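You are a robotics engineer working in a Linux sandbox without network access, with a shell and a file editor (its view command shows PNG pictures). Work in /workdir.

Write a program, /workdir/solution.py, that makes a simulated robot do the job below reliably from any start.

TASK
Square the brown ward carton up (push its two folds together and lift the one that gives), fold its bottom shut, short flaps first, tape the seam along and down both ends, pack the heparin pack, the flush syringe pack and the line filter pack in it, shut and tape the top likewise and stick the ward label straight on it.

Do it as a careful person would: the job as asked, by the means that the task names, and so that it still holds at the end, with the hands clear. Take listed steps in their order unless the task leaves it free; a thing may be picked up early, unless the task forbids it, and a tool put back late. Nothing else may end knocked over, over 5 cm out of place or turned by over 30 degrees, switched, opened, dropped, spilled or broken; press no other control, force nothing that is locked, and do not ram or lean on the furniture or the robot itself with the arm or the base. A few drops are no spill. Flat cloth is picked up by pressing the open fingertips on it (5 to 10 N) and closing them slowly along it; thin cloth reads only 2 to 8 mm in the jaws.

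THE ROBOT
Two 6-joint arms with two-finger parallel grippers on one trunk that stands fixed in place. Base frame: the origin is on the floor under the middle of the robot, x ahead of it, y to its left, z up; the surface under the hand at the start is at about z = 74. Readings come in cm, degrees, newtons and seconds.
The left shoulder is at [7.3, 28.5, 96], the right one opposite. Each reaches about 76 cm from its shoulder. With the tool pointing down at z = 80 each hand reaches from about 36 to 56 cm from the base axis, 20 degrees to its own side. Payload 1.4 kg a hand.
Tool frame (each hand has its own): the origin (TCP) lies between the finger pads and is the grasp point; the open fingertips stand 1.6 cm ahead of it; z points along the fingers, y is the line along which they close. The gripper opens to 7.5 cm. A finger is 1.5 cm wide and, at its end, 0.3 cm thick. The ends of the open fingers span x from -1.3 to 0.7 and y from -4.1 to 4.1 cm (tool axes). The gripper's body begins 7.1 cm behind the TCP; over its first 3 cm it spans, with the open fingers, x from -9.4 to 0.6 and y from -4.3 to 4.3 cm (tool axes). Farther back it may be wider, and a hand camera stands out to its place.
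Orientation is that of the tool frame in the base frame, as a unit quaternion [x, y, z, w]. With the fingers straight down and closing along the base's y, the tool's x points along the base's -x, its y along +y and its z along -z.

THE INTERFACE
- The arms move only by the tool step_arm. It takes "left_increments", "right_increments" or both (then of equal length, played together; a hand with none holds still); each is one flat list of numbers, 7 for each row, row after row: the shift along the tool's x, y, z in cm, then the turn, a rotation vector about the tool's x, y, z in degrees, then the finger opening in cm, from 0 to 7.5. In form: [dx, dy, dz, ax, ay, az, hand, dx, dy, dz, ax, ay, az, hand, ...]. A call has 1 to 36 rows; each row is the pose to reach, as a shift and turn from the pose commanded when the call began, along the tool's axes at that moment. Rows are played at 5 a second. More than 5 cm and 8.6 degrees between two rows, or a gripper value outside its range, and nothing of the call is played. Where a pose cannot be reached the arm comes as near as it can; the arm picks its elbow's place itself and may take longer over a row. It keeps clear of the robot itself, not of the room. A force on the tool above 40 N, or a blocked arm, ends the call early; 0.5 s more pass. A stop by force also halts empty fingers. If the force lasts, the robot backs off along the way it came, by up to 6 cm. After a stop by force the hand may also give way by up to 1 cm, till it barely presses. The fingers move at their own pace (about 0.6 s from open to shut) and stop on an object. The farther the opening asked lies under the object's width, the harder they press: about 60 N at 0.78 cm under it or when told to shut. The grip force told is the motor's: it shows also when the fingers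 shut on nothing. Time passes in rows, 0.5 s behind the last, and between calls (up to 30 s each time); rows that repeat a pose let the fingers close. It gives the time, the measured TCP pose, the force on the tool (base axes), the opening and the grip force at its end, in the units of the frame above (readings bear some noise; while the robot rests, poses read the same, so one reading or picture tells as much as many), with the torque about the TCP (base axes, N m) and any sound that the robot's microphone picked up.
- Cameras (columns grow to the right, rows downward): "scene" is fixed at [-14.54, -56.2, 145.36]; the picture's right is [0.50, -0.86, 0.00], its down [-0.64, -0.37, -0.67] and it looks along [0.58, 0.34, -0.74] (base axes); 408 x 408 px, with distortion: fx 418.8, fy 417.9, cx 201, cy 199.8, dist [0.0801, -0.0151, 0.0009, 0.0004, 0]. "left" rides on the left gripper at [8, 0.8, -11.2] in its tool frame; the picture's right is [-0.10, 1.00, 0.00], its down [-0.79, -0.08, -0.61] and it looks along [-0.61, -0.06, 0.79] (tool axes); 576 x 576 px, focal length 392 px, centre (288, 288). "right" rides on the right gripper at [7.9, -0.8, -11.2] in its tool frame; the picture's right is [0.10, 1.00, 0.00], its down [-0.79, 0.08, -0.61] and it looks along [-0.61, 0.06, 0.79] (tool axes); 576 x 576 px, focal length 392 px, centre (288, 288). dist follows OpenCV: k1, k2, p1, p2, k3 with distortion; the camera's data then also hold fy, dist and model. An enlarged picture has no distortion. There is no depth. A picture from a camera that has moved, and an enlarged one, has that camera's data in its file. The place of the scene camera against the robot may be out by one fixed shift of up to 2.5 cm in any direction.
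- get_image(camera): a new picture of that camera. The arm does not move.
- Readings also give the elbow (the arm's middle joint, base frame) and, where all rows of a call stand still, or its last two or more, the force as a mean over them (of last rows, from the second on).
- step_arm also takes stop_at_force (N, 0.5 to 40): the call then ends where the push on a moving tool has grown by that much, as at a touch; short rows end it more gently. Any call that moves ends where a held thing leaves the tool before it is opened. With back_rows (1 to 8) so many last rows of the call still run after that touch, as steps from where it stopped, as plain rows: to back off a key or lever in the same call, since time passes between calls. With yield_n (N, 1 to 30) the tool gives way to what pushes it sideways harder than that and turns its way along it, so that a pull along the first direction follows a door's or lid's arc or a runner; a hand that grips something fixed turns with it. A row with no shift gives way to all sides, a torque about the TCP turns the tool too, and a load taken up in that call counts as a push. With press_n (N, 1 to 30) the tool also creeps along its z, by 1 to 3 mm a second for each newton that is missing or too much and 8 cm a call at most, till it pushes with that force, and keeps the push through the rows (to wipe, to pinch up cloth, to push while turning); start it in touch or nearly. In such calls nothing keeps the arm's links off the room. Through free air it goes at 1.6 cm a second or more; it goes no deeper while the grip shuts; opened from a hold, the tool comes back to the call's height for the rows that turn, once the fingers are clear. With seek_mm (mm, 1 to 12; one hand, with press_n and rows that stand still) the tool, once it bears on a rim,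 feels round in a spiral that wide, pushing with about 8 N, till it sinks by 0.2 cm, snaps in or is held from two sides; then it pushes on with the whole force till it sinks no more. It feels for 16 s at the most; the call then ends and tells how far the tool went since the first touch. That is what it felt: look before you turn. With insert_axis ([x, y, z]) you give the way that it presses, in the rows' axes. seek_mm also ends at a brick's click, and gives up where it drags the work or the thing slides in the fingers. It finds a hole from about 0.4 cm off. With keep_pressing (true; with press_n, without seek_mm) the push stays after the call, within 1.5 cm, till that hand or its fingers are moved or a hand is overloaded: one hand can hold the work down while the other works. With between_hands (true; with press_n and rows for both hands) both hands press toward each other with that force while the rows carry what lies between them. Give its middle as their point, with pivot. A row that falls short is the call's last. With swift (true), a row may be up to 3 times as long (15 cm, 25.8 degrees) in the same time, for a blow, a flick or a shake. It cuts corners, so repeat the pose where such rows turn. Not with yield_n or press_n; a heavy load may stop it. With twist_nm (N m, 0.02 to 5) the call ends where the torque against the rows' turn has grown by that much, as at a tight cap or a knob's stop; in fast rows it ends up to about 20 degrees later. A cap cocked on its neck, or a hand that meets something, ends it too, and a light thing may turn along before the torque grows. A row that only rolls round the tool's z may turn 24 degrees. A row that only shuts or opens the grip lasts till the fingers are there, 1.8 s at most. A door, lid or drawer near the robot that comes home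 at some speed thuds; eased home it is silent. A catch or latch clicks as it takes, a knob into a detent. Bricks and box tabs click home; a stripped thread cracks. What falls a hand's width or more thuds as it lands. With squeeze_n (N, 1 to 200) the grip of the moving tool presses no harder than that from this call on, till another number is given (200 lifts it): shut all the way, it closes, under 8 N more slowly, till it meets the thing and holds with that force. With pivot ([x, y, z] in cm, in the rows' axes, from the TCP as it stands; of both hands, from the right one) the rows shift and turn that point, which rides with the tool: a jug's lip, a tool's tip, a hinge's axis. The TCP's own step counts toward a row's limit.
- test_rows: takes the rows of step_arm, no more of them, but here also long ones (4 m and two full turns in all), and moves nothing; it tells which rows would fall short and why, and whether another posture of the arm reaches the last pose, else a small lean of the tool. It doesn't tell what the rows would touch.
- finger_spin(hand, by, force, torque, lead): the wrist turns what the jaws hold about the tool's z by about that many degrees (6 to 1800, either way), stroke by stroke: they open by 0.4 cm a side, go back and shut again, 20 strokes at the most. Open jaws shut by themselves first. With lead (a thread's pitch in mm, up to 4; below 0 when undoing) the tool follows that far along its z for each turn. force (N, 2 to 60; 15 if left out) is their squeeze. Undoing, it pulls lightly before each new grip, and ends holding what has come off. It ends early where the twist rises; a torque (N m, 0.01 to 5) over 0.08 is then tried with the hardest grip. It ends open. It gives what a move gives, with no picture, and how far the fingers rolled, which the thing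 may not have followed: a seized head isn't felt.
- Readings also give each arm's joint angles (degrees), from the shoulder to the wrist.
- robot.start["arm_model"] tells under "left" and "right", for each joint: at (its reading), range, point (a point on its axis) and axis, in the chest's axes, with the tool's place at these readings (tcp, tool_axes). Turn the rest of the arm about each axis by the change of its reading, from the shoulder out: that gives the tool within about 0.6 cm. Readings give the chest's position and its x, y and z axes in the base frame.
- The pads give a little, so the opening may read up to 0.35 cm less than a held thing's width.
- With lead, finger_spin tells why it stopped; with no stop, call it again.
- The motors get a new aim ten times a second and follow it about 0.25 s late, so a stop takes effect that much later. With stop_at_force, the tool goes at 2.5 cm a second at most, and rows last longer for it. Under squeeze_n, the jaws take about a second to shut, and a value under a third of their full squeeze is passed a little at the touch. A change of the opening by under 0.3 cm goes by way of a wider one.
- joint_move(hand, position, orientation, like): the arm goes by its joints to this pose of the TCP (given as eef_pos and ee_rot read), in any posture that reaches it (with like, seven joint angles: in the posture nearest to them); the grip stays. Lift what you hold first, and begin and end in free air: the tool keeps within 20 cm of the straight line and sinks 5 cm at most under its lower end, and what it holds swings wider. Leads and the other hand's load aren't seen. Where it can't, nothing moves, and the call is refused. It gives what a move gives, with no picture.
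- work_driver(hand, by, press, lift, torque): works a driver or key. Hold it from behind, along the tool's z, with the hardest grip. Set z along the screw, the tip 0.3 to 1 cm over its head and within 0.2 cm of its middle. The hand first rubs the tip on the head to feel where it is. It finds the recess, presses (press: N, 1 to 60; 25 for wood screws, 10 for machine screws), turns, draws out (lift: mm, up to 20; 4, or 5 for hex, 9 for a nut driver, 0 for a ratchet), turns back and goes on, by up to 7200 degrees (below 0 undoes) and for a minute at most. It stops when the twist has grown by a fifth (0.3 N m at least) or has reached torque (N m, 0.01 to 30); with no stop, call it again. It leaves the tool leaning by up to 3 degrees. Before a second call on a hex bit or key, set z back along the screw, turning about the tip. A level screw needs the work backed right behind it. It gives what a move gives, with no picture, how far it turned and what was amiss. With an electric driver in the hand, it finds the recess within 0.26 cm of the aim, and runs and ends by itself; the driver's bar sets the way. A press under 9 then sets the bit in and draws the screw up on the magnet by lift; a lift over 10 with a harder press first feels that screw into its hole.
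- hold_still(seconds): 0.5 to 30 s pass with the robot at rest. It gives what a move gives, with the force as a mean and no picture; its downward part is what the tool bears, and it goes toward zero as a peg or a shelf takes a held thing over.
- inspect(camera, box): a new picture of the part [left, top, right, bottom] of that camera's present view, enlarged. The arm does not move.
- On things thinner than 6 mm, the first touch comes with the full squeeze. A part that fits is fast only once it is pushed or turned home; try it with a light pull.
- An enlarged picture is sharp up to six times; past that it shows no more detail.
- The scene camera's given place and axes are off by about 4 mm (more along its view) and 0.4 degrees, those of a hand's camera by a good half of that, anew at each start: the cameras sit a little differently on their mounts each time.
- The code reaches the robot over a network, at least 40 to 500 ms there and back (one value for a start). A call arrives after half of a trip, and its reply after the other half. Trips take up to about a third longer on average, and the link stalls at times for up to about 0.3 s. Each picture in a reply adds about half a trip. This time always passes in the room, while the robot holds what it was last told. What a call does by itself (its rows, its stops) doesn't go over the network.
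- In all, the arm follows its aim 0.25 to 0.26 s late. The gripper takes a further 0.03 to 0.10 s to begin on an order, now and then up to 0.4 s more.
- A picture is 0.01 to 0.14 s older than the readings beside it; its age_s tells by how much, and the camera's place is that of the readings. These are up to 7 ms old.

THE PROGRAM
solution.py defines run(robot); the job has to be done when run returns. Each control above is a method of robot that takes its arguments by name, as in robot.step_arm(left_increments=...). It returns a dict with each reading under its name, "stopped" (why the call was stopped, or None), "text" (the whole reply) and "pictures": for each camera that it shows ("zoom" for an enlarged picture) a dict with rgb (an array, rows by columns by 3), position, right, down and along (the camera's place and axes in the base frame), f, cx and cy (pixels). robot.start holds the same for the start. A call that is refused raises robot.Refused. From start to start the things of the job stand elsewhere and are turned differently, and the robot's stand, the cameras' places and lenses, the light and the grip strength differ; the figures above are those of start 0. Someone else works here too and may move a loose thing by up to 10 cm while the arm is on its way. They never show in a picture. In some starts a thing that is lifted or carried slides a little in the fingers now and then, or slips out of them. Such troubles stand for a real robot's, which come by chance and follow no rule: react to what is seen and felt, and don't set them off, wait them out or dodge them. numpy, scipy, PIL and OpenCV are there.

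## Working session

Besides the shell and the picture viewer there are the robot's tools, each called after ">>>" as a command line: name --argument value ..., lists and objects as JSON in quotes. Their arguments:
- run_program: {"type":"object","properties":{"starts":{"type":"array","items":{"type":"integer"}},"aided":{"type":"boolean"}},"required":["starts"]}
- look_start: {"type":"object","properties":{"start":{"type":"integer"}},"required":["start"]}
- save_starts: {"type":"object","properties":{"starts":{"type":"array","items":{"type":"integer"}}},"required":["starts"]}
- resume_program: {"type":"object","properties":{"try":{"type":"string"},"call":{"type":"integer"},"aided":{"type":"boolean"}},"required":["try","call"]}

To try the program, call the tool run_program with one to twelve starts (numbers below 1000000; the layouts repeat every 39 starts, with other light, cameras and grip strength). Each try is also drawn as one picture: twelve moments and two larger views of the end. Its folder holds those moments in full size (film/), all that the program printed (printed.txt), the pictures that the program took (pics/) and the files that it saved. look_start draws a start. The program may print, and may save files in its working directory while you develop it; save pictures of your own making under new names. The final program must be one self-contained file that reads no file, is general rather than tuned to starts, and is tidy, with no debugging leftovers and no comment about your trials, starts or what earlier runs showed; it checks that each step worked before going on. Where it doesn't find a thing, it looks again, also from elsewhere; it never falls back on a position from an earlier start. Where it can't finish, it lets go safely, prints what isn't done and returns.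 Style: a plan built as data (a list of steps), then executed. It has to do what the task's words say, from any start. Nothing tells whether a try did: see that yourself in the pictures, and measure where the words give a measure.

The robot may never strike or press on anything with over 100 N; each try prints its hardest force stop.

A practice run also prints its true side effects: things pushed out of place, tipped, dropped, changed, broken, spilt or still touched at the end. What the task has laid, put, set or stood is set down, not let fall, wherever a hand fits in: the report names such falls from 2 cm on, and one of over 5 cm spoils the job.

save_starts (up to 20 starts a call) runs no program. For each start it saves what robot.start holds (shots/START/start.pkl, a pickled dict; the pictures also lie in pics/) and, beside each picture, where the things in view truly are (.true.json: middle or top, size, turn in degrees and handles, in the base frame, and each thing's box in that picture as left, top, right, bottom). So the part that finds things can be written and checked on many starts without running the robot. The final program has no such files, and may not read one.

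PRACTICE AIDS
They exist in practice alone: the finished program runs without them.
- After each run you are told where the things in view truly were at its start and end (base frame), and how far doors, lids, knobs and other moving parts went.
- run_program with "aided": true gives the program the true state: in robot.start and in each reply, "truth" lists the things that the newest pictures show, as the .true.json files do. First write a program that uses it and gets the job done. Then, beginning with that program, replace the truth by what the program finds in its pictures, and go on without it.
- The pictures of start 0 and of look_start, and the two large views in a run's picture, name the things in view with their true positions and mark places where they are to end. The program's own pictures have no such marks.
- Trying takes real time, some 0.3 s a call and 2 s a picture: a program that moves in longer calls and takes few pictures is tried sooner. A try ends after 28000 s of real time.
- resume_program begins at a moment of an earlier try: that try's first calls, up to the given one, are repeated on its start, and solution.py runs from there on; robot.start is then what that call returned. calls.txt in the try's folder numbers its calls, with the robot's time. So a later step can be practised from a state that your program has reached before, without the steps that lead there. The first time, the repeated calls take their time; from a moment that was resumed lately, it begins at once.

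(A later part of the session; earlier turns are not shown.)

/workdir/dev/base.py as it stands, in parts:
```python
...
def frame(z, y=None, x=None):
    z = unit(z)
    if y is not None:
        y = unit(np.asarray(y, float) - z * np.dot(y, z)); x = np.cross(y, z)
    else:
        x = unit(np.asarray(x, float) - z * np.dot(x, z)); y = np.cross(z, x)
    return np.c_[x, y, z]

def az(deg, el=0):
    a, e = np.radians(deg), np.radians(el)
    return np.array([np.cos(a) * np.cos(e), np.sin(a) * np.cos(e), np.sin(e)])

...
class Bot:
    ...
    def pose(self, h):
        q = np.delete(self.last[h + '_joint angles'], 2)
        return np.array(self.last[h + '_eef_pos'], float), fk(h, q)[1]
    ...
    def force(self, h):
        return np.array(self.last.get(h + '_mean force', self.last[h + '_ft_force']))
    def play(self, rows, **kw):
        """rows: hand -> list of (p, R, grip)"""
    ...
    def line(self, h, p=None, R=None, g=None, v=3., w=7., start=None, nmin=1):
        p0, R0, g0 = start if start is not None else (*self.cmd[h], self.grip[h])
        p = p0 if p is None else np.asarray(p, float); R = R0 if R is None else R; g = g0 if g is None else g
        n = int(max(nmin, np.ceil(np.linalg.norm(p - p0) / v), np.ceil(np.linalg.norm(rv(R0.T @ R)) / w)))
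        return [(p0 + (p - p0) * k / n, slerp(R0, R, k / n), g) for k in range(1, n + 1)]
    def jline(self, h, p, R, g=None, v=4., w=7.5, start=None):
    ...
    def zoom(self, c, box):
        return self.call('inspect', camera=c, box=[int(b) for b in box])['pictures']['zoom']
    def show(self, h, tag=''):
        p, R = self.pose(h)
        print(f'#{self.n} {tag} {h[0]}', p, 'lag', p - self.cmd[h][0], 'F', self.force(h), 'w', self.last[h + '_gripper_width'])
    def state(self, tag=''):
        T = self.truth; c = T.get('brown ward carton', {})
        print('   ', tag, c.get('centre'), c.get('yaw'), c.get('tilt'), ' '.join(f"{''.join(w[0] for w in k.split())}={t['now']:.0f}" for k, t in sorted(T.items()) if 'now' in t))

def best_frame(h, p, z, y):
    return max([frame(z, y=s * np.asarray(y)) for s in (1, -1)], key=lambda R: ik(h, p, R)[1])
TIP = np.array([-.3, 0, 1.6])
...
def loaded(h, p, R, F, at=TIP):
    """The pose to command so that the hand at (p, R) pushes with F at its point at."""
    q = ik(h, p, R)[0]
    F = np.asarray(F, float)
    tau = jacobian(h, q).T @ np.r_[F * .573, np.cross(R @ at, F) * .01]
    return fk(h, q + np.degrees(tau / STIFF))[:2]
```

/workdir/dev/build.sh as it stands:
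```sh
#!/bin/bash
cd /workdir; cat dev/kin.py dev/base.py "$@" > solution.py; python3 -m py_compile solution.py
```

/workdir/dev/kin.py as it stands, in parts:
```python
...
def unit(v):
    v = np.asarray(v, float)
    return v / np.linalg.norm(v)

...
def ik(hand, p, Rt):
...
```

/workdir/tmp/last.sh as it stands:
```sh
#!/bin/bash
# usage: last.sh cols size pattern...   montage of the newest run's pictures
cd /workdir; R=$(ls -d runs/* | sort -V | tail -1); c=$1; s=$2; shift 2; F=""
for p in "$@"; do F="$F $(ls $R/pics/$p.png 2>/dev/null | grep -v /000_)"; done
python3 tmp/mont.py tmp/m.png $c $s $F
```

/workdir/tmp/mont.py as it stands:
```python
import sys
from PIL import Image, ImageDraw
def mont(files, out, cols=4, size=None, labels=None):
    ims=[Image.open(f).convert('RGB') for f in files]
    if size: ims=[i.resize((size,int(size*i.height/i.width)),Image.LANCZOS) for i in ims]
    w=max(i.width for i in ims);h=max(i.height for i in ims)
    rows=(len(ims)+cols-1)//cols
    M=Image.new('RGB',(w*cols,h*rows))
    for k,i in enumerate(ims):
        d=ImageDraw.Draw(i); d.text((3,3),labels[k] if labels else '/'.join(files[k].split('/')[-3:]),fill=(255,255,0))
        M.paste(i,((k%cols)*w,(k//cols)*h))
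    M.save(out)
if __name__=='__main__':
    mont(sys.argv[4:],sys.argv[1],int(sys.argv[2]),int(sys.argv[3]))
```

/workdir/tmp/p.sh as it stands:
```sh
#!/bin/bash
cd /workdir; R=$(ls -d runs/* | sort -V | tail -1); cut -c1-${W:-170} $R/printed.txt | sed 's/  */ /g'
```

>>> run_program --starts '[9]' --aided true

```text
start 9: the program ran to its end; ended at 49 s after 36 calls; force stops 0; side effects: wc box right is still touched; wc box left is still touched; picture: runs/009_start9/film.png
truly, at the start (base frame, cm): brown ward carton middle [44.1, -23.5, 74.2], turned -120.0 degrees; heparin pack middle [56.6, -9.4, 76.1], turned -34.0 degrees; brown ward carton inside top [40.1, -21.1, 81.8], turned -120.0 degrees; flush syringe pack middle [65.3, -1.5, 75.8], turned -77.0 degrees; line filter pack middle [53.8, -41.0, 76.0], turned 33.0 degrees; ward label middle [77.4, -15.9, 81.5], turned -116.0 degrees; brown ward carton back bottom flap middle [28.7, -31.8, 75.1], turned to 0.0 degrees (shut 90.0, open 0.0); brown ward carton front bottom flap middle [36.2, -18.9, 74.2], turned to 0.0 degrees (shut 90.0, open 0.0); brown ward carton left bottom flap middle [38.4, -16.0, 74.8], turned to 0.0 degrees (shut 90.0, open 0.0); brown ward carton right bottom flap middle [27.2, -35.0, 74.4], turned to -0.0 degrees (shut 90.0, open 0.0); brown ward carton back wall middle [36.5, -36.4, 75.1], turned to 178.0 degrees (shut 90.0, open 0.0); brown ward carton left wall middle [45.9, -20.5, 74.8], turned to 2.0 degrees (shut 90.0, open 0.0); brown ward carton right wall middle [34.8, -39.5, 74.4], turned to 2.0 degrees (shut 90.0, open 0.0); brown ward carton back top flap middle [44.4, -41.0, 75.1], turned to 0.0 degrees (shut 90.0, open 0.0);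 brown ward carton front top flap middle [52.0, -28.1, 74.2], turned to 0.0 degrees (shut 90.0, open 0.0); brown ward carton left top flap middle [53.4, -24.9, 74.8], turned to 0.0 degrees (shut 90.0, open 0.0)
truly, at the end (base frame, cm): brown ward carton middle [43.8, -24.0, 74.2], turned -120.0 degrees; heparin pack middle [56.6, -9.4, 76.1], turned -34.0 degrees; brown ward carton inside top [39.8, -21.7, 81.9], turned -120.0 degrees; flush syringe pack middle [65.3, -1.5, 75.8], turned -77.0 degrees; line filter pack middle [53.8, -41.0, 76.0], turned 33.0 degrees; ward label middle [77.4, -15.9, 81.5], turned -116.0 degrees; brown ward carton left wall middle [45.6, -21.0, 74.8], turned to 2.0 degrees (shut 90.0, open 0.0); brown ward carton right wall middle [34.6, -40.0, 74.4], turned to 2.0 degrees (shut 90.0, open 0.0); brown ward carton left bottom flap middle [38.0, -16.6, 74.8], turned to -0.0 degrees (shut 90.0, open 0.0); brown ward carton back wall middle [36.3, -37.0, 75.1], turned to 178.0 degrees (shut 90.0, open 0.0); brown ward carton right bottom flap middle [27.0, -35.6, 74.5], turned to 0.4 degrees (shut 90.0, open 0.0); brown ward carton left top flap middle [53.2, -25.4, 74.8], turned to -0.1 degrees (shut 90.0, open 0.0); brown ward carton front bottom flap middle [35.9, -19.4, 74.2], turned to 0.4 degrees (shut 90.0, open 0.0); brown ward carton back bottom flap middle [28.4, -32.4, 75.1], turned to 0.0 degrees (shut 90.0, open 0.0); brown ward carton back top flap middle [44.2, -41.6, 75.1], turned to -0.0 degrees (shut 90.0, open 0.0); brown ward carton front top flap middle [51.8, -28.6, 74.2], turned to 0.5 degrees (shut 90.0, open 0.0)
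truly, parts that move: brown ward carton back bottom flap turns from 90 (shut) to 0 (open) degrees: 0 at the start, 0 to 0 on the way, 0 at the end; brown ward carton front bottom flap turns from 90 (shut) to 0 (open) degrees: 0 at the start, 0 to 0.4 on the way, 0.4 at the end; brown ward carton left bottom flap turns from 90 (shut) to 0 (open) degrees: 0 at the start, 0 to 0 on the way, -0 at the end; brown ward carton right bottom flap turns from 90 (shut) to 0 (open) degrees: -0 at the start, -0 to 0.4 on the way, 0.4 at the end; brown ward carton back wall turns from 90 (shut) to 0 (open) degrees: 178 at the start, 178 to 178 on the way, 178 at the end; brown ward carton left wall turns from 90 (shut) to 0 (open) degrees: 2 at the start, 2 to 2 on the way, 2 at the end; brown ward carton right wall turns from 90 (shut) to 0 (open) degrees: 2 at the start, 2 to 2 on the way, 2 at the end; brown ward carton back top flap turns from 90 (shut) to 0 (open) degrees: 0 at the start, 0 to 0 on the way, -0 at the end
 lbf=0 ltf=0 lw=2 rbf=-0 rtf=-0 rw=2
0.5 10 tips [ 0.64  0.83 -0.  ] [-0.64 -0.61  0.1 ] [ 3.1 11.   0.9] [-6.9 -9.2 -0.3]
     [44.6, -23.3, 74.4] -121.0 1 bbf=0 btf=0 bw=178 fbf=-0 ftf=0 lbf=0 ltf=0 lw=2 rbf=-0 rtf=-0 rw=2
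0.5 20 tips [0.59 0.39 0.07] [-0.89 -0.16  0.17] [ 7.7 18.1  1.4] [-10.2 -15.9  -0.4]
     [44.7, -23.3, 74.4] -122.0 1 bbf=0 btf=0 bw=178 fbf=-0 ftf=0 lbf=0 ltf=0 lw=2 rbf=-0 rtf=0 rw=2
0.5 30 tips [0.41 0.17 0.12] [-1.08  0.33  0.32] [11.5 23.2  0.5] [-15.5 -21.8  -0.6]
     [44.8, -23.2, 74.4] -123.0 1 bbf=0 btf=0 bw=178 fbf=-0 ftf=0 lbf=0 ltf=-0 lw=2 rbf=-0 rtf=0 rw=2
    lift [44.7, -23.1, 75.0] -124.0 3 bbf=0 btf=0 bw=178 fbf=-0 ftf=0 lbf=0 ltf=-0 lw=2 rbf=-0 rtf=0 rw=2
tips [ 0.83  1.08 -0.04] [-0.69 -1.02  0.06]
0.65 3 tips [ 0.74  0.98 -0.  ] [-0.67 -0.88  0.08] [2.3 7.4 5. ] [-2.7 -7.  -0.1]
     [44.4, -23.5, 74.3] -121.0 1 bbf=0 btf=0 bw=178 fbf=0 ftf=0 lbf=0 ltf=-0 lw=2 rbf=0 rtf=0 rw=2
0.65 10 tips [0.6  0.73 0.05] [-0.78 -0.58  0.14] [ 5.7 10.1  1.3] [ -7.  -10.3  -0.2]
     [44.5, -23.5, 74.3] -122.0 0 bbf=0 btf=0 bw=178 fbf=0 ftf=0 lbf=0 ltf=-0 lw=2 rbf=0 rtf=0 rw=2
0.65 20 tips [0.47 0.41 0.11] [-1.01 -0.13  0.28] [ 9.8 16.2  1.8] [-10.9 -14.3   0.2]
     [44.5, -23.5, 74.3] -122.0 1 bbf=0 btf=-0 bw=178 fbf=0 ftf=0 lbf=0 ltf=-0 lw=2 rbf=0 rtf=0 rw=2
0.65 30 tips [0.28 0.12 0.21] [-1.2   0.24  0.5 ] [14.8 22.  -0.3] [-13.5 -22.7  -1.2]
     [44.6, -23.4, 74.4] -123.0 1 bbf=0 btf=-0 bw=178 fbf=0 ftf=0 lbf=0 ltf=-0 lw=2 rbf=0 rtf=0 rw=2
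    lift [44.5, -23.3, 75.0] -124.0 3 bbf=0 btf=-0 bw=178 fbf=0 ftf=0 lbf=0 ltf=-0 lw=2 rbf=0 rtf=0 rw=2
tips [ 0.83  0.98 -0.01] [-0.63 -1.08 -0.07]
0.35 3 tips [ 0.74  0.86 -0.07] [-0.62 -0.99 -0.08] [-0.1  8.6  4.2] [-5.  -6.9  2.8]
     [44.3, -23.9, 74.3] -121.0 1 bbf=0 btf=-0 bw=178 fbf=0 ftf=0 lbf=0 ltf=-0 lw=2 rbf=0 rtf=0 rw=2
0.35 10 tips [0.63 0.66 0.06] [-0.63 -0.75 -0.04] [7.  9.6 1.7] [ -8.9 -10.3   1.6]
     [44.4, -23.8, 74.3] -121.0 1 bbf=0 btf=-0 bw=178 fbf=0 ftf=0 lbf=0 ltf=-0 lw=2 rbf=0 rtf=0 rw=2
0.35 20 tips [0.34 0.37 0.13] [-0.72 -0.47  0.  ] [ 9.4 15.6  2.1] [-10.4 -16.6   1.5]
     [44.4, -23.8, 74.3] -121.0 1 bbf=0 btf=-0 bw=178 fbf=0 ftf=0 lbf=0 ltf=-0 lw=2 rbf=0 rtf=0 rw=2
0.35 30 tips [0.43 0.13 0.3 ] [-1.18  0.39  0.26] [17.3 20.6 -1.1] [-15.5 -22.2   0.7]
     [44.6, -23.6, 74.4] -123.0 1 bbf=0 btf=-0 bw=178 fbf=0 ftf=0 lbf=0 ltf=-0 lw=2 rbf=0 rtf=0 rw=2
    lift [44.5, -23.5, 75.0] -124.0 3 bbf=0 btf=-0 bw=178 fbf=0 ftf=0 lbf=0 ltf=-0 lw=2 rbf=0 rtf=0 rw=2
```

```bash
cd /workdir; W=130 tmp/p.sh | sed 's/bbf.*lw/lw/' | head -22; tmp/last.sh 4 400 '*'
```

```text
-0.10899508653095324 -0.14623771418860088
#3 l [ 49.35 -10.83 74.88] lag [ 0.07 -0.28 0.89] F [-4.4 4.7 7.4] w 0.0
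#3 r [ 29.59 -48.75 75.25] lag [0.15 0.07 0.28] F [ 0.3 -1.8 4.6] w 0.03
tips [ 0.76 1.14 -0.07] [-0.64 -0.99 0.01]
0.5 3 tips [ 0.78 1.01 -0.03] [-0.69 -0.78 -0.02] [0.7 8.9 5.4] [-3.4 -5.8 -0.3]
 [44.5, -23.3, 74.4] -121.0 1 lw=2 rbf=-0 rtf=-0 rw=2
0.5 10 tips [ 0.64 0.83 -0. ] [-0.64 -0.61 0.1 ] [ 3.1 11. 0.9] [-6.9 -9.2 -0.3]
 [44.6, -23.3, 74.4] -121.0 1 lw=2 rbf=-0 rtf=-0 rw=2
0.5 20 tips [0.59 0.39 0.07] [-0.89 -0.16 0.17] [ 7.7 18.1 1.4] [-10.2 -15.9 -0.4]
 [44.7, -23.3, 74.4] -122.0 1 lw=2 rbf=-0 rtf=0 rw=2
0.5 30 tips [0.41 0.17 0.12] [-1.08 0.33 0.32] [11.5 23.2 0.5] [-15.5 -21.8 -0.6]
 [44.8, -23.2, 74.4] -123.0 1 lw=2 rbf=-0 rtf=0 rw=2
 lift [44.7, -23.1, 75.0] -124.0 3 lw=2 rbf=-0 rtf=0 rw=2
tips [ 0.83 1.08 -0.04] [-0.69 -1.02 0.06]
0.65 3 tips [ 0.74 0.98 -0. ] [-0.67 -0.88 0.08] [2.3 7.4 5. ] [-2.7 -7. -0.1]
 [44.4, -23.5, 74.3] -121.0 1 lw=2 rbf=0 rtf=0 rw=2
0.65 10 tips [0.6 0.73 0.05] [-0.78 -0.58 0.14] [ 5.7 10.1 1.3] [ -7. -10.3 -0.2]
 [44.5, -23.5, 74.3] -122.0 0 lw=2 rbf=0 rtf=0 rw=2
0.65 20 tips [0.47 0.41 0.11] [-1.01 -0.13 0.28] [ 9.8 16.2 1.8] [-10.9 -14.3 0.2]
 [44.5, -23.5, 74.3] -122.0 1 lw=2 rbf=0 rtf=0 rw=2
0.65 30 tips [0.28 0.12 0.21] [-1.2 0.24 0.5 ] [14.8 22. -0.3] [-13.5 -22.7 -1.2]
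 [44.6, -23.4, 74.4] -123.0 1 lw=2 rbf=0 rtf=0 rw=2
```

View /workdir/tmp/m.png

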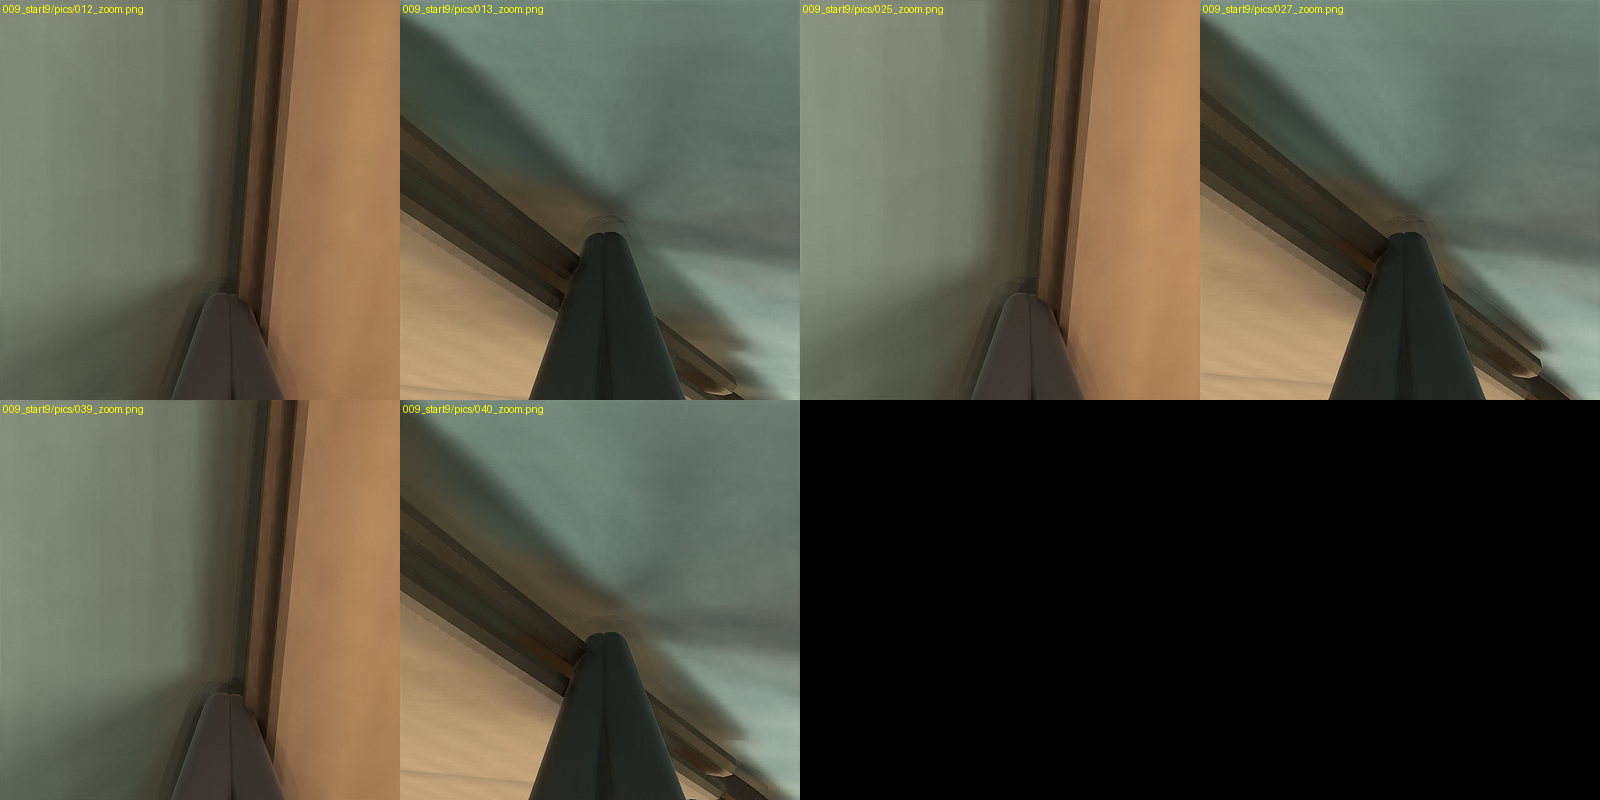

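```bash
cd /workdir; cat > dev/e3.py <<'E'
import pickle
def run(robot):
    b=Bot(robot); T=b.truth
    def geo():
        C=np.array(T['brown ward carton']['centre']); C[2]=74; u=az(T['brown ward carton']['yaw']+180)
        return C+u*11, C-u*26, C-u*11, u
    far,near,hinge,u=geo()
    zl=unit(az(-65,-45)); Rl=frame(zl,x=az(-155)); print(ik('left',far,Rl))
    zr=unit(u*.6-Z*.8); Rr=best_frame('right',near,zr,u)
    Rs={'left':Rl,'right':Rr}
    TP={'left':np.array([.6,0,1.6]),'right':TIP}
    def to(n=3,**kw):
        b.play({h:b.line(h,*loaded(h,P-Rs[h]@TP[h],Rs[h],F,TP[h]),v=1,nmin=n) for h,(P,F) in kw.items()})
    tip=lambda h: b.pose(h)[0]+b.pose(h)[1]@TP[h]
    O=np.zeros(3)
    b.play({'left':b.jline('left',far+u*1.7+Z*12-Rl@TIP,Rl,0),'right':b.jline('right',near-u*2+Z*18-Rr@TIP,Rr,0)})
    to(left=(far+u*1.7+Z*2,O),right=(near-u*2+Z*2,O))
    to(left=(far+u*1.7,-Z*3),right=(near-u*2,-Z*3))
    zl,zr=tip('left')[2]-74,tip('right')[2]-74;print(zl,zr);b.show('left');b.show('right')
    for hl,hr in ((.1,.5),(.25,.7),(.0,.6)):
        to(left=(far+u*1.5+Z*(zl+1.5),O),right=(near-u*1.5+Z*(zr+2),O))
        cl,cr=hl+.2,hr+.2
        for k in range(4):
            to(left=(far+u*1.+Z*(zl+cl),O),right=(near-u*1.3+Z*(zr+cr),O))
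            el,er=tip('left')[2]-74-zl-hl,tip('right')[2]-74-zr-hr
            cl-=max(0,el)*.8;cr-=max(0,er)*.8
        print('tips',tip('left')-far,tip('right')-near)
        for F in (3,10,20,30):
            to(left=(far+u*.3+Z*(zl+cl+.1),-u*F),right=(near-u*.6+Z*(zr+cr+.1),u*F))
            print(hr,F,'tips',tip('left')-far,tip('right')-near,b.force('left'),b.force('right'));b.state()
            if T['left wall']['now']>4: break
        b.zoom('right',(238,160,338,260));b.zoom('left',(238,180,338,280))
        if T['left wall']['now']>4: break
        to(right=(near-u*.3+Z*(zr+hr+2),u*30));b.state('lift')
        if T['left wall']['now']>4: break
        to(right=(near-u*.3+Z*(zr+hr),u*10))
        to(left=(far+u*1.5+Z*(zl+.2),O),right=(near-u*1.5+Z*(zr+hr),O))
        far,near,hinge,u=geo()
    pickle.dump(b.log,open('log.pkl','wb'))
E
dev/build.sh dev/e3.py
```

```text
(no output)
```

>>> run_program --starts '[9]' --aided true

```text
start 9: the program ran to its end; ended at 59 s after 45 calls; force stops 0; side effects: none; picture: runs/010_start9/film.png
truly, at the start (base frame, cm): brown ward carton middle [44.1, -23.5, 74.2], turned -120.0 degrees; heparin pack middle [56.6, -9.4, 76.1], turned -34.0 degrees; brown ward carton inside top [40.1, -21.1, 81.8], turned -120.0 degrees; flush syringe pack middle [65.3, -1.5, 75.8], turned -77.0 degrees; line filter pack middle [53.8, -41.0, 76.0], turned 33.0 degrees; ward label middle [77.4, -15.9, 81.5], turned -116.0 degrees; brown ward carton back bottom flap middle [28.7, -31.8, 75.1], turned to 0.0 degrees (shut 90.0, open 0.0); brown ward carton front bottom flap middle [36.2, -18.9, 74.2], turned to 0.0 degrees (shut 90.0, open 0.0); brown ward carton left bottom flap middle [38.4,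 -16.0, 74.8], turned to 0.0 degrees (shut 90.0, open 0.0); brown ward carton right bottom flap middle [27.2, -35.0, 74.4], turned to -0.0 degrees (shut 90.0, open 0.0); brown ward carton back wall middle [36.5, -36.4, 75.1], turned to 178.0 degrees (shut 90.0, open 0.0); brown ward carton left wall middle [45.9, -20.5, 74.8], turned to 2.0 degrees (shut 90.0, open 0.0); brown ward carton right wall middle [34.8, -39.5, 74.4], turned to 2.0 degrees (shut 90.0, open 0.0); brown ward carton back top flap middle [44.4, -41.0, 75.1], turned to 0.0 degrees (shut 90.0, open 0.0); brown ward carton front top flap middle [52.0, -28.1, 74.2], turned to 0.0 degrees (shut 90.0, open 0.0); brown ward carton left top flap middle [53.4, -24.9, 74.8], turned to 0.0 degrees (shut 90.0, open 0.0)
truly, at the end (base frame, cm): brown ward carton middle [47.3, -19.1, 74.2], turned -124.0 degrees; heparin pack middle [59.9, -10.7, 76.1], turned -42.0 degrees; brown ward carton inside top [43.4, -16.5, 81.8], turned -124.0 degrees; flush syringe pack middle [65.3, -1.5, 75.8], turned -77.0 degrees; line filter pack middle [53.8, -41.0, 76.0], turned 33.0 degrees; ward label middle [77.4, -15.9, 81.5], turned -116.0 degrees; brown ward carton left wall middle [49.3, -16.2, 74.8], turned to 2.0 degrees (shut 90.0, open 0.0); brown ward carton right wall middle [37.1, -34.5, 74.4], turned to 2.0 degrees (shut 90.0, open 0.0); brown ward carton left bottom flap middle [42.0, -11.3, 74.8], turned to 0.0 degrees (shut 90.0, open 0.0); brown ward carton left top flap middle [56.5, -21.0, 74.8], turned to 0.0 degrees (shut 90.0, open 0.0); brown ward carton right top flap middle [44.3, -39.3, 74.4], turned to 0.0 degrees (shut 90.0, open 0.0); brown ward carton front bottom flap middle [39.7, -14.0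, 74.2], turned to 0.0 degrees (shut 90.0, open 0.0); brown ward carton back wall middle [39.0, -31.6, 75.1], turned to 178.0 degrees (shut 90.0, open 0.0); brown ward carton right bottom flap middle [29.8, -29.6, 74.4], turned to 0.0 degrees (shut 90.0, open 0.0); brown ward carton front top flap middle [54.9, -24.2, 74.2], turned to 0.0 degrees (shut 90.0, open 0.0); brown ward carton back top flap middle [46.6, -36.6, 75.1], turned to 0.0 degrees (shut 90.0, open 0.0)
truly, parts that move: brown ward carton back bottom flap turns from 90 (shut) to 0 (open) degrees: 0 at the start, 0 to 0 on the way, 0 at the end; brown ward carton front bottom flap turns from 90 (shut) to 0 (open) degrees: 0 at the start, 0 to 0 on the way, 0 at the end; brown ward carton left bottom flap turns from 90 (shut) to 0 (open) degrees: 0 at the start, 0 to 0 on the way, 0 at the end; brown ward carton right bottom flap turns from 90 (shut) to 0 (open) degrees: -0 at the start, -0 to -0 on the way, 0 at the end; brown ward carton back wall turns from 90 (shut) to 0 (open) degrees: 178 at the start, 178 to 178 on the way, 178 at the end; brown ward carton left wall turns from 90 (shut) to 0 (open) degrees: 2 at the start, 2 to 2 on the way, 2 at the end; brown ward carton right wall turns from 90 (shut) to 0 (open) degrees: 2 at the start, 2 to 2 on the way, 2 at the end; brown ward carton back top flap turns from 90 (shut) to 0 (open) degrees: 0 at the start, 0 to 0 on the way, 0 at the end
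.4, 74.6] -121.0 2 bbf=0 btf=0 bw=178 fbf=-0 ftf=-0 lbf=0 ltf=0 lw=2 rbf=0 rtf=0 rw=2
0.5 10 tips [-1.78 -1.31  2.35] [0.27 1.59 1.41] [0.3 0.4 0.2] [-0.6  0.8  0.1]
     [45.4, -21.6, 74.2] -121.0 0 bbf=0 btf=0 bw=178 fbf=-0 ftf=-0 lbf=0 ltf=0 lw=2 rbf=0 rtf=0 rw=2
0.5 20 tips [-3.76 -2.71  3.7 ] [1.05 3.3  3.05] [-1.1  0.5  1.2] [-0.6  0.3 -0.7]
     [45.4, -21.6, 74.2] -121.0 0 bbf=0 btf=0 bw=178 fbf=-0 ftf=-0 lbf=0 ltf=0 lw=2 rbf=0 rtf=0 rw=2
0.5 30 tips [-6.02 -3.75  4.91] [1.78 5.05 4.99] [ 2.2 -0.4 -0.1] [-0.9 -0.2  0.3]
     [45.4, -21.6, 74.2] -121.0 0 bbf=0 btf=0 bw=178 fbf=-0 ftf=-0 lbf=0 ltf=0 lw=2 rbf=0 rtf=0 rw=2
    lift [45.4, -21.6, 74.2] -121.0 0 bbf=0 btf=0 bw=178 fbf=-0 ftf=-0 lbf=0 ltf=0 lw=2 rbf=0 rtf=0 rw=2
tips [ 1.13 -0.1   2.08] [-0.79 -1.24  0.41]
0.7 3 tips [ 0.47 -1.08  1.89] [-0.33  0.03  0.75] [-1.8  2.9  8.7] [ 0.3 -0.6 -1. ]
     [46.1, -20.7, 74.4] -122.0 1 bbf=0 btf=0 bw=178 fbf=-0 ftf=-0 lbf=0 ltf=0 lw=2 rbf=0 rtf=0 rw=2
0.7 10 tips [-0.9  -1.88  2.05] [0.3  1.3  1.69] [1.6 0.2 5.3] [ 0.7 -1.  -1. ]
     [46.3, -20.3, 74.2] -122.0 0 bbf=0 btf=0 bw=178 fbf=-0 ftf=-0 lbf=0 ltf=0 lw=2 rbf=0 rtf=0 rw=2
0.7 20 tips [-3.91 -2.81  2.09] [1.09 3.2  3.46] [ 0.3 -0.2  0.2] [ 0.  -1.5 -0.1]
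     [46.2, -20.4, 74.2] -122.0 0 bbf=0 btf=0 bw=178 fbf=-0 ftf=-0 lbf=0 ltf=0 lw=2 rbf=0 rtf=0 rw=2
0.7 30 tips [-6.16 -3.83  3.38] [1.78 4.73 5.2 ] [ 1.7 -1.2 -0.8] [ 0.4 -0.3 -0.1]
     [46.2, -20.4, 74.2] -122.0 0 bbf=0 btf=0 bw=178 fbf=-0 ftf=-0 lbf=0 ltf=0 lw=2 rbf=0 rtf=0 rw=2
    lift [46.2, -20.4, 74.2] -122.0 0 bbf=0 btf=0 bw=178 fbf=-0 ftf=-0 lbf=0 ltf=0 lw=2 rbf=0 rtf=0 rw=2
tips [0.53 0.77 1.06] [-0.76 -1.13  0.36]
0.6 3 tips [-0.5  -0.1   1.07] [-0.33 -0.08  0.65] [ 0.8 -1.1  1.1] [-1.   0.1  1. ]
     [47.0, -19.5, 74.2] -123.0 0 bbf=0 btf=0 bw=178 fbf=0 ftf=0 lbf=0 ltf=0 lw=2 rbf=0 rtf=0 rw=2
0.6 10 tips [-2.09 -1.14  1.71] [0.38 1.23 1.66] [ 1.4 -0.1 -0.2] [-1.1 -1.1 -0.8]
     [47.3, -19.1, 74.2] -124.0 0 bbf=0 btf=0 bw=178 fbf=0 ftf=0 lbf=0 ltf=0 lw=2 rbf=0 rtf=0 rw=2
0.6 20 tips [-4.29 -2.55  3.01] [1.29 2.96 3.32] [ 1.5 -0.5  0. ] [ 0.1 -0.2  0. ]
     [47.3, -19.1, 74.2] -124.0 0 bbf=0 btf=0 bw=178 fbf=0 ftf=0 lbf=0 ltf=0 lw=2 rbf=0 rtf=0 rw=2
0.6 30 tips [-6.32 -3.71  4.42] [1.8  4.42 5.1 ] [-0.2  0.2  0.1] [ 0.4 -0.9 -1.5]
     [47.3, -19.1, 74.2] -124.0 0 bbf=0 btf=0 bw=178 fbf=0 ftf=0 lbf=0 ltf=0 lw=2 rbf=0 rtf=0 rw=2
    lift [47.3, -19.1, 74.2] -124.0 0 bbf=0 btf=0 bw=178 fbf=0 ftf=0 lbf=0 ltf=0 lw=2 rbf=0 rtf=0 rw=2
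```

```bash
cd /workdir; W=130 tmp/p.sh | sed 's/bbf.*lw/lw/' | head -14; tmp/last.sh 6 300 '*'
```

```text
(array([36.43, 70.24, 66.15, 2.31, 70.24, 68.94]), np.float64(47.75599267234391))
1.2476175961930522 -0.23932227703954823
#3 l [ 51.15 -11.72 76.35] lag [ 1. -1.06 2.1 ] F [-1.9 1.7 8.6] w 0.0
#3 r [ 29.44 -48.83 75.05] lag [0.1 0.05 0.18] F [-0.7 1. 3.1] w 0.03
tips [0.47 0.87 1.4 ] [-0.75 -0.98 0.37]
0.5 3 tips [-0.37 -0.11 1.52] [-0.32 0.2 0.51] [ 1.9 -0.6 -0.2] [-0.2 -1.1 0.1]
 [45.0, -22.4, 74.6] -121.0 2 lw=2 rbf=0 rtf=0 rw=2
0.5 10 tips [-1.78 -1.31 2.35] [0.27 1.59 1.41] [0.3 0.4 0.2] [-0.6 0.8 0.1]
 [45.4, -21.6, 74.2] -121.0 0 lw=2 rbf=0 rtf=0 rw=2
0.5 20 tips [-3.76 -2.71 3.7 ] [1.05 3.3 3.05] [-1.1 0.5 1.2] [-0.6 0.3 -0.7]
 [45.4, -21.6, 74.2] -121.0 0 lw=2 rbf=0 rtf=0 rw=2
0.5 30 tips [-6.02 -3.75 4.91] [1.78 5.05 4.99] [ 2.2 -0.4 -0.1] [-0.9 -0.2 0.3]
 [45.4, -21.6, 74.2] -121.0 0 lw=2 rbf=0 rtf=0 rw=2
 lift [45.4, -21.6, 74.2] -121.0 0 lw=2 rbf=0 rtf=0 rw=2
```

View /workdir/tmp/m.png

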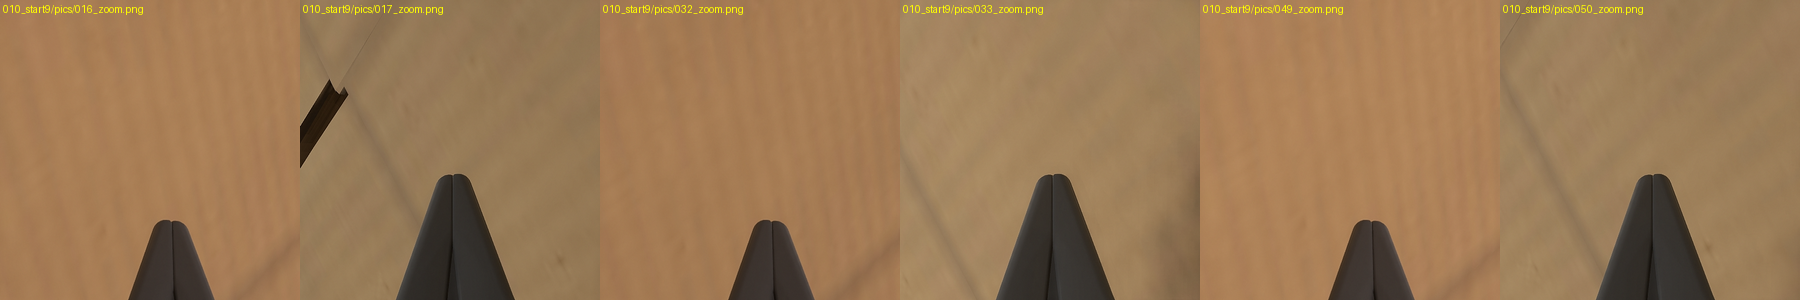

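```bash
cd /workdir; ls; ls dev runs tmp; cat dev/kin.py; cat dev/base.py; cat dev/build.sh
```

```text
__pycache__
dev
pics
runs
shots
solution.py
start0
tmp
dev:
base.py
build.sh
e1.py
e2.py
e3.py
kin.py
kin0.py

runs:
003_start17
004_start2
005_start2
006_start19
007_start19
008_start9
009_start9
010_start9

tmp:
draw.py
last.sh
m.png
m2.png
m3.png
mont.py
p.sh
rect.py
import numpy as np
from scipy.spatial.transform import Rotation as Rot

def unit(v):
    v = np.asarray(v, float)
    return v / np.linalg.norm(v)

def rot(axis, deg):
    return Rot.from_rotvec(unit(axis) * np.radians(deg)).as_matrix()

X, Y, Z = np.eye(3)
SIDE = {'left': 1, 'right': -1}
LIMITS = np.array([[-148, 173], [-88, 118], [2, 175], [-88, 88], [2, 178], [-118, 118]], float)
TOOL0 = np.array([[0, 0, 1], [0, 1, 0], [-1, 0, 0]], float)

def fk(hand, q):
    """Returns TCP, tool axes, and the points shoulder, elbow, wrist pitch, wrist yaw."""
    s = SIDE[hand]
    R = rot(Z, -s * q[0]); p = np.array([6, 30 * s, 96.]) + R @ [2, 0, 0]; pts = [p]
    R = R @ rot(Y, q[1]); p = p + R @ [0, 0, 26.4]; pts.append(p)
    R = R @ rot(Y, q[2] - 90); p = p + R @ [24.5, 0, 6]; pts.append(p)
    R = R @ rot(Y, q[3]); p = p + R @ [7.4, 0, 0]; pts.append(p)
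    R = R @ rot(Z, s * (q[4] - 90)) @ rot(X, -s * q[5])
    return p + R @ [16.63, 0, -4.4], R @ TOOL0, pts

def ik(hand, p, Rt):
    s = SIDE[hand]
    w = np.asarray(p) - Rt @ [4.4, 0, 16.63] - [6, 30 * s, 96.]
    az = np.degrees(np.arctan2(w[1], w[0]))
    R = rot(Z, -az) @ Rt @ TOOL0.T
    yaw = np.degrees(np.arcsin(np.clip(R[1, 0], -1, 1)))
    pitch = np.degrees(np.arctan2(-R[2, 0], R[0, 0]))
    if pitch < -90: pitch += 360
    M = rot(Z, -yaw) @ rot(Y, -pitch) @ R
    roll = np.degrees(np.arctan2(M[2, 1], M[1, 1]))
    u = np.hypot(w[0], w[1]) - 2 - 7.4 * np.cos(np.radians(pitch)); v = w[2] + 7.4 * np.sin(np.radians(pitch))
    d = np.hypot(u, v); a, b = 26.4, np.hypot(24.5, 6)
    c = (d * d - a * a - b * b) / (2 * a * b)
    over = max(0, d - a - b)
    bend = np.arccos(np.clip(c, -1, 1))
    q2 = np.degrees(np.arctan2(u, v) - np.arctan2(b * np.sin(bend), a + b * np.cos(bend)))
    q3 = np.degrees(bend) + 13.76
    q = np.array([-s * az, q2, q3, pitch - q2 - q3 + 90, 90 + s * yaw, -s * roll])
    margin = min(np.min(q - LIMITS[:, 0]), np.min(LIMITS[:, 1] - q), np.degrees(bend) - 10 * over)
    return q, margin

def jacobian(hand, q):
    """TCP shift (cm) and turn (degrees) per degree of each joint."""
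    p, R, _ = fk(hand, q)
    cols = []
    for dq in np.eye(6) * .01:
        p2, R2, _ = fk(hand, q + dq)
        cols.append(np.r_[p2 - p, np.degrees(Rot.from_matrix(R2 @ R.T).as_rotvec())] / .01)
    return np.array(cols).T
import time
from PIL import Image
np.set_printoptions(precision=2, suppress=True, linewidth=160)
CAM = {h: (np.array([7.95, .76 * s, -11.17]), np.array([[-.097 * s, .995, 0], [-.787, -.077 * s, -.612], [-.609, -.059 * s, .791]]).T) for h, s in SIDE.items()}

def rv(R):
    return np.degrees(Rot.from_matrix(R).as_rotvec())

def frame(z, y=None, x=None):
    z = unit(z)
    if y is not None:
        y = unit(np.asarray(y, float) - z * np.dot(y, z)); x = np.cross(y, z)
    else:
        x = unit(np.asarray(x, float) - z * np.dot(x, z)); y = np.cross(z, x)
    return np.c_[x, y, z]

def az(deg, el=0):
    a, e = np.radians(deg), np.radians(el)
    return np.array([np.cos(a) * np.cos(e), np.sin(a) * np.cos(e), np.sin(e)])

def slerp(Ra, Rb, t):
    return Ra @ Rot.from_rotvec(Rot.from_matrix(Ra.T @ Rb).as_rotvec() * t).as_matrix()

KNOWN = ['t:', 'chest'] + [h + k for h in SIDE for k in ('_eef', '_ee_rot', '_ft_', '_gripper_w', '_finger_f', '_joint a', '_elbow', '_mean f', ' joints allow')]
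class Bot:
    def __init__(self, robot):
        self.r = robot
        self.last = robot.start
        self.truth = {}
        self.note(robot.start)
        self.cmd = {h: self.pose(h) for h in SIDE}
        self.grip = {h: 7.5 if self.last[h + '_gripper_width'] > 7.3 else self.last[h + '_gripper_width'] for h in SIDE}
        self.n = 0
        self.log = []
    def note(self, r):
        if 'left_eef_pos' in r: self.last = r
        for t in r.get('truth') or []: self.truth[t['name'].replace('brown ward carton ', '')] = t
        return r
    def call(self, name, **kw):
        self.n += 1
        r = self.note(getattr(self.r, name)(**kw))
        if name not in ('get_image', 'inspect'):
            extra = [l for l in r['text'].split('\n') if not any(l.startswith(p) for p in KNOWN)]
            extra = [l for l in extra if not l.startswith(('stops so far', 'stopped in'))]
            if extra: print('  !', self.n, extra)
        return r
    def pose(self, h):
        q = np.delete(self.last[h + '_joint angles'], 2)
        return np.array(self.last[h + '_eef_pos'], float), fk(h, q)[1]
    def q(self, h):
        return np.delete(self.last[h + '_joint angles'], 2)
    def force(self, h):
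        return np.array(self.last.get(h + '_mean force', self.last[h + '_ft_force']))
    def play(self, rows, **kw):
        """rows: hand -> list of (p, R, grip)"""
        n = max(len(v) for v in rows.values())
        rows = {h: list(v) + [v[-1]] * (n - len(v)) for h, v in rows.items()}
        for i in range(0, n, 36):
            args = {}
            for h, v in rows.items():
                p0, R0 = self.cmd[h]
                args[h + '_increments'] = [round(float(x), 4) for p, R, g in v[i:i + 36] for x in (*(R0.T @ (p - p0)), *rv(R0.T @ R), g)]
            r = self.call('step_arm', **args, **kw)
            for h, v in rows.items():
                p, R, g = v[i:i + 36][-1]
                self.cmd[h] = (np.array(p), R); self.grip[h] = g
            self.log.append(({h: self.cmd[h] for h in SIDE}, {k: v for k, v in r.items() if k not in ('truth', 'text', 'pictures')}))
            if r['stopped']:
                print('STOP', self.n, r['stopped'])
                for h in rows: self.cmd[h] = self.pose(h)
                return r
        return r
    def line(self, h, p=None, R=None, g=None, v=3., w=7., start=None, nmin=1):
        p0, R0, g0 = start if start is not None else (*self.cmd[h], self.grip[h])
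        p = p0 if p is None else np.asarray(p, float); R = R0 if R is None else R; g = g0 if g is None else g
        n = int(max(nmin, np.ceil(np.linalg.norm(p - p0) / v), np.ceil(np.linalg.norm(rv(R0.T @ R)) / w)))
        return [(p0 + (p - p0) * k / n, slerp(R0, R, k / n), g) for k in range(1, n + 1)]
    def jline(self, h, p, R, g=None, v=4., w=7.5, start=None):
        p0, R0, g0 = start if start is not None else (*self.cmd[h], self.grip[h])
        g = g0 if g is None else g
        q0 = ik(h, p0, R0)[0]; q1, m = ik(h, p, R)
        if m < 0: print('IK margin', h, m, q1)
        n = 1
        while True:
            P = [fk(h, q0 + (q1 - q0) * k / n)[:2] for k in range(n + 1)]
            P[0] = (p0, R0)
            if all(np.linalg.norm(a[0] - b[0]) < v and np.linalg.norm(rv(a[1].T @ b[1])) < w for a, b in zip(P, P[1:])) or n > 150: break
            n += 1
        return [(a, b, g) for a, b in P[1:]]
    def move(self, h, p=None, R=None, g=None, v=3., w=7., nmin=1, **kw):
        return self.play({h: self.line(h, p, R, g, v, w, nmin=nmin)}, **kw)
    def jmove(self, h, p, R, g=None, **kw):
        return self.play({h: self.jline(h, p, R, g)}, **kw)
    def pic(self, c):
        return self.call('get_image', camera=c)['pictures'][c]
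    def zoom(self, c, box):
        return self.call('inspect', camera=c, box=[int(b) for b in box])['pictures']['zoom']
    def show(self, h, tag=''):
        p, R = self.pose(h)
        print(f'#{self.n} {tag} {h[0]}', p, 'lag', p - self.cmd[h][0], 'F', self.force(h), 'w', self.last[h + '_gripper_width'])
    def state(self, tag=''):
        T = self.truth; c = T.get('brown ward carton', {})
        print('   ', tag, c.get('centre'), c.get('yaw'), c.get('tilt'), ' '.join(f"{''.join(w[0] for w in k.split())}={t['now']:.0f}" for k, t in sorted(T.items()) if 'now' in t))

def best_frame(h, p, z, y):
    return max([frame(z, y=s * np.asarray(y)) for s in (1, -1)], key=lambda R: ik(h, p, R)[1])
TIP = np.array([-.3, 0, 1.6])

def view_pose(h, target, direction, dist, px=(288, 150), zmin=80):
    """A pose whose camera sees target along direction at picture point px."""
    c, Rc = CAM[h]
    ray = Rc @ unit([(px[0] - 288) / 392, (px[1] - 288) / 392, 1])
    d = unit(direction); best = None
    A = frame(ray, y=Y)
    for a in range(0, 360, 5):
        R = rot(d, a) @ frame(d, y=np.cross(d, [.01, .02, 1])) @ A.T
        p = np.asarray(target) - d * dist - R @ c
        q, m = ik(h, p, R)
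        if p[2] < zmin: continue
        if best is None or m > best[0]: best = (m, p, R)
    return best

def project(pic, P):
    d = np.asarray(P, float) - pic['position']
    z = d @ pic['along']
    return np.stack([pic['cx'] + pic['f'] * (d @ pic['right']) / z, pic['cy'] + pic.get('fy', pic['f']) * (d @ pic['down']) / z], -1)

STIFF = np.array([400, 400, 300, 14, 14, 10.])
def loaded(h, p, R, F, at=TIP):
    """The pose to command so that the hand at (p, R) pushes with F at its point at."""
    q = ik(h, p, R)[0]
    F = np.asarray(F, float)
    tau = jacobian(h, q).T @ np.r_[F * .573, np.cross(R @ at, F) * .01]
    return fk(h, q + np.degrees(tau / STIFF))[:2]
#!/bin/bash
cd /workdir; cat dev/kin.py dev/base.py "$@" > solution.py; python3 -m py_compile solution.py
```

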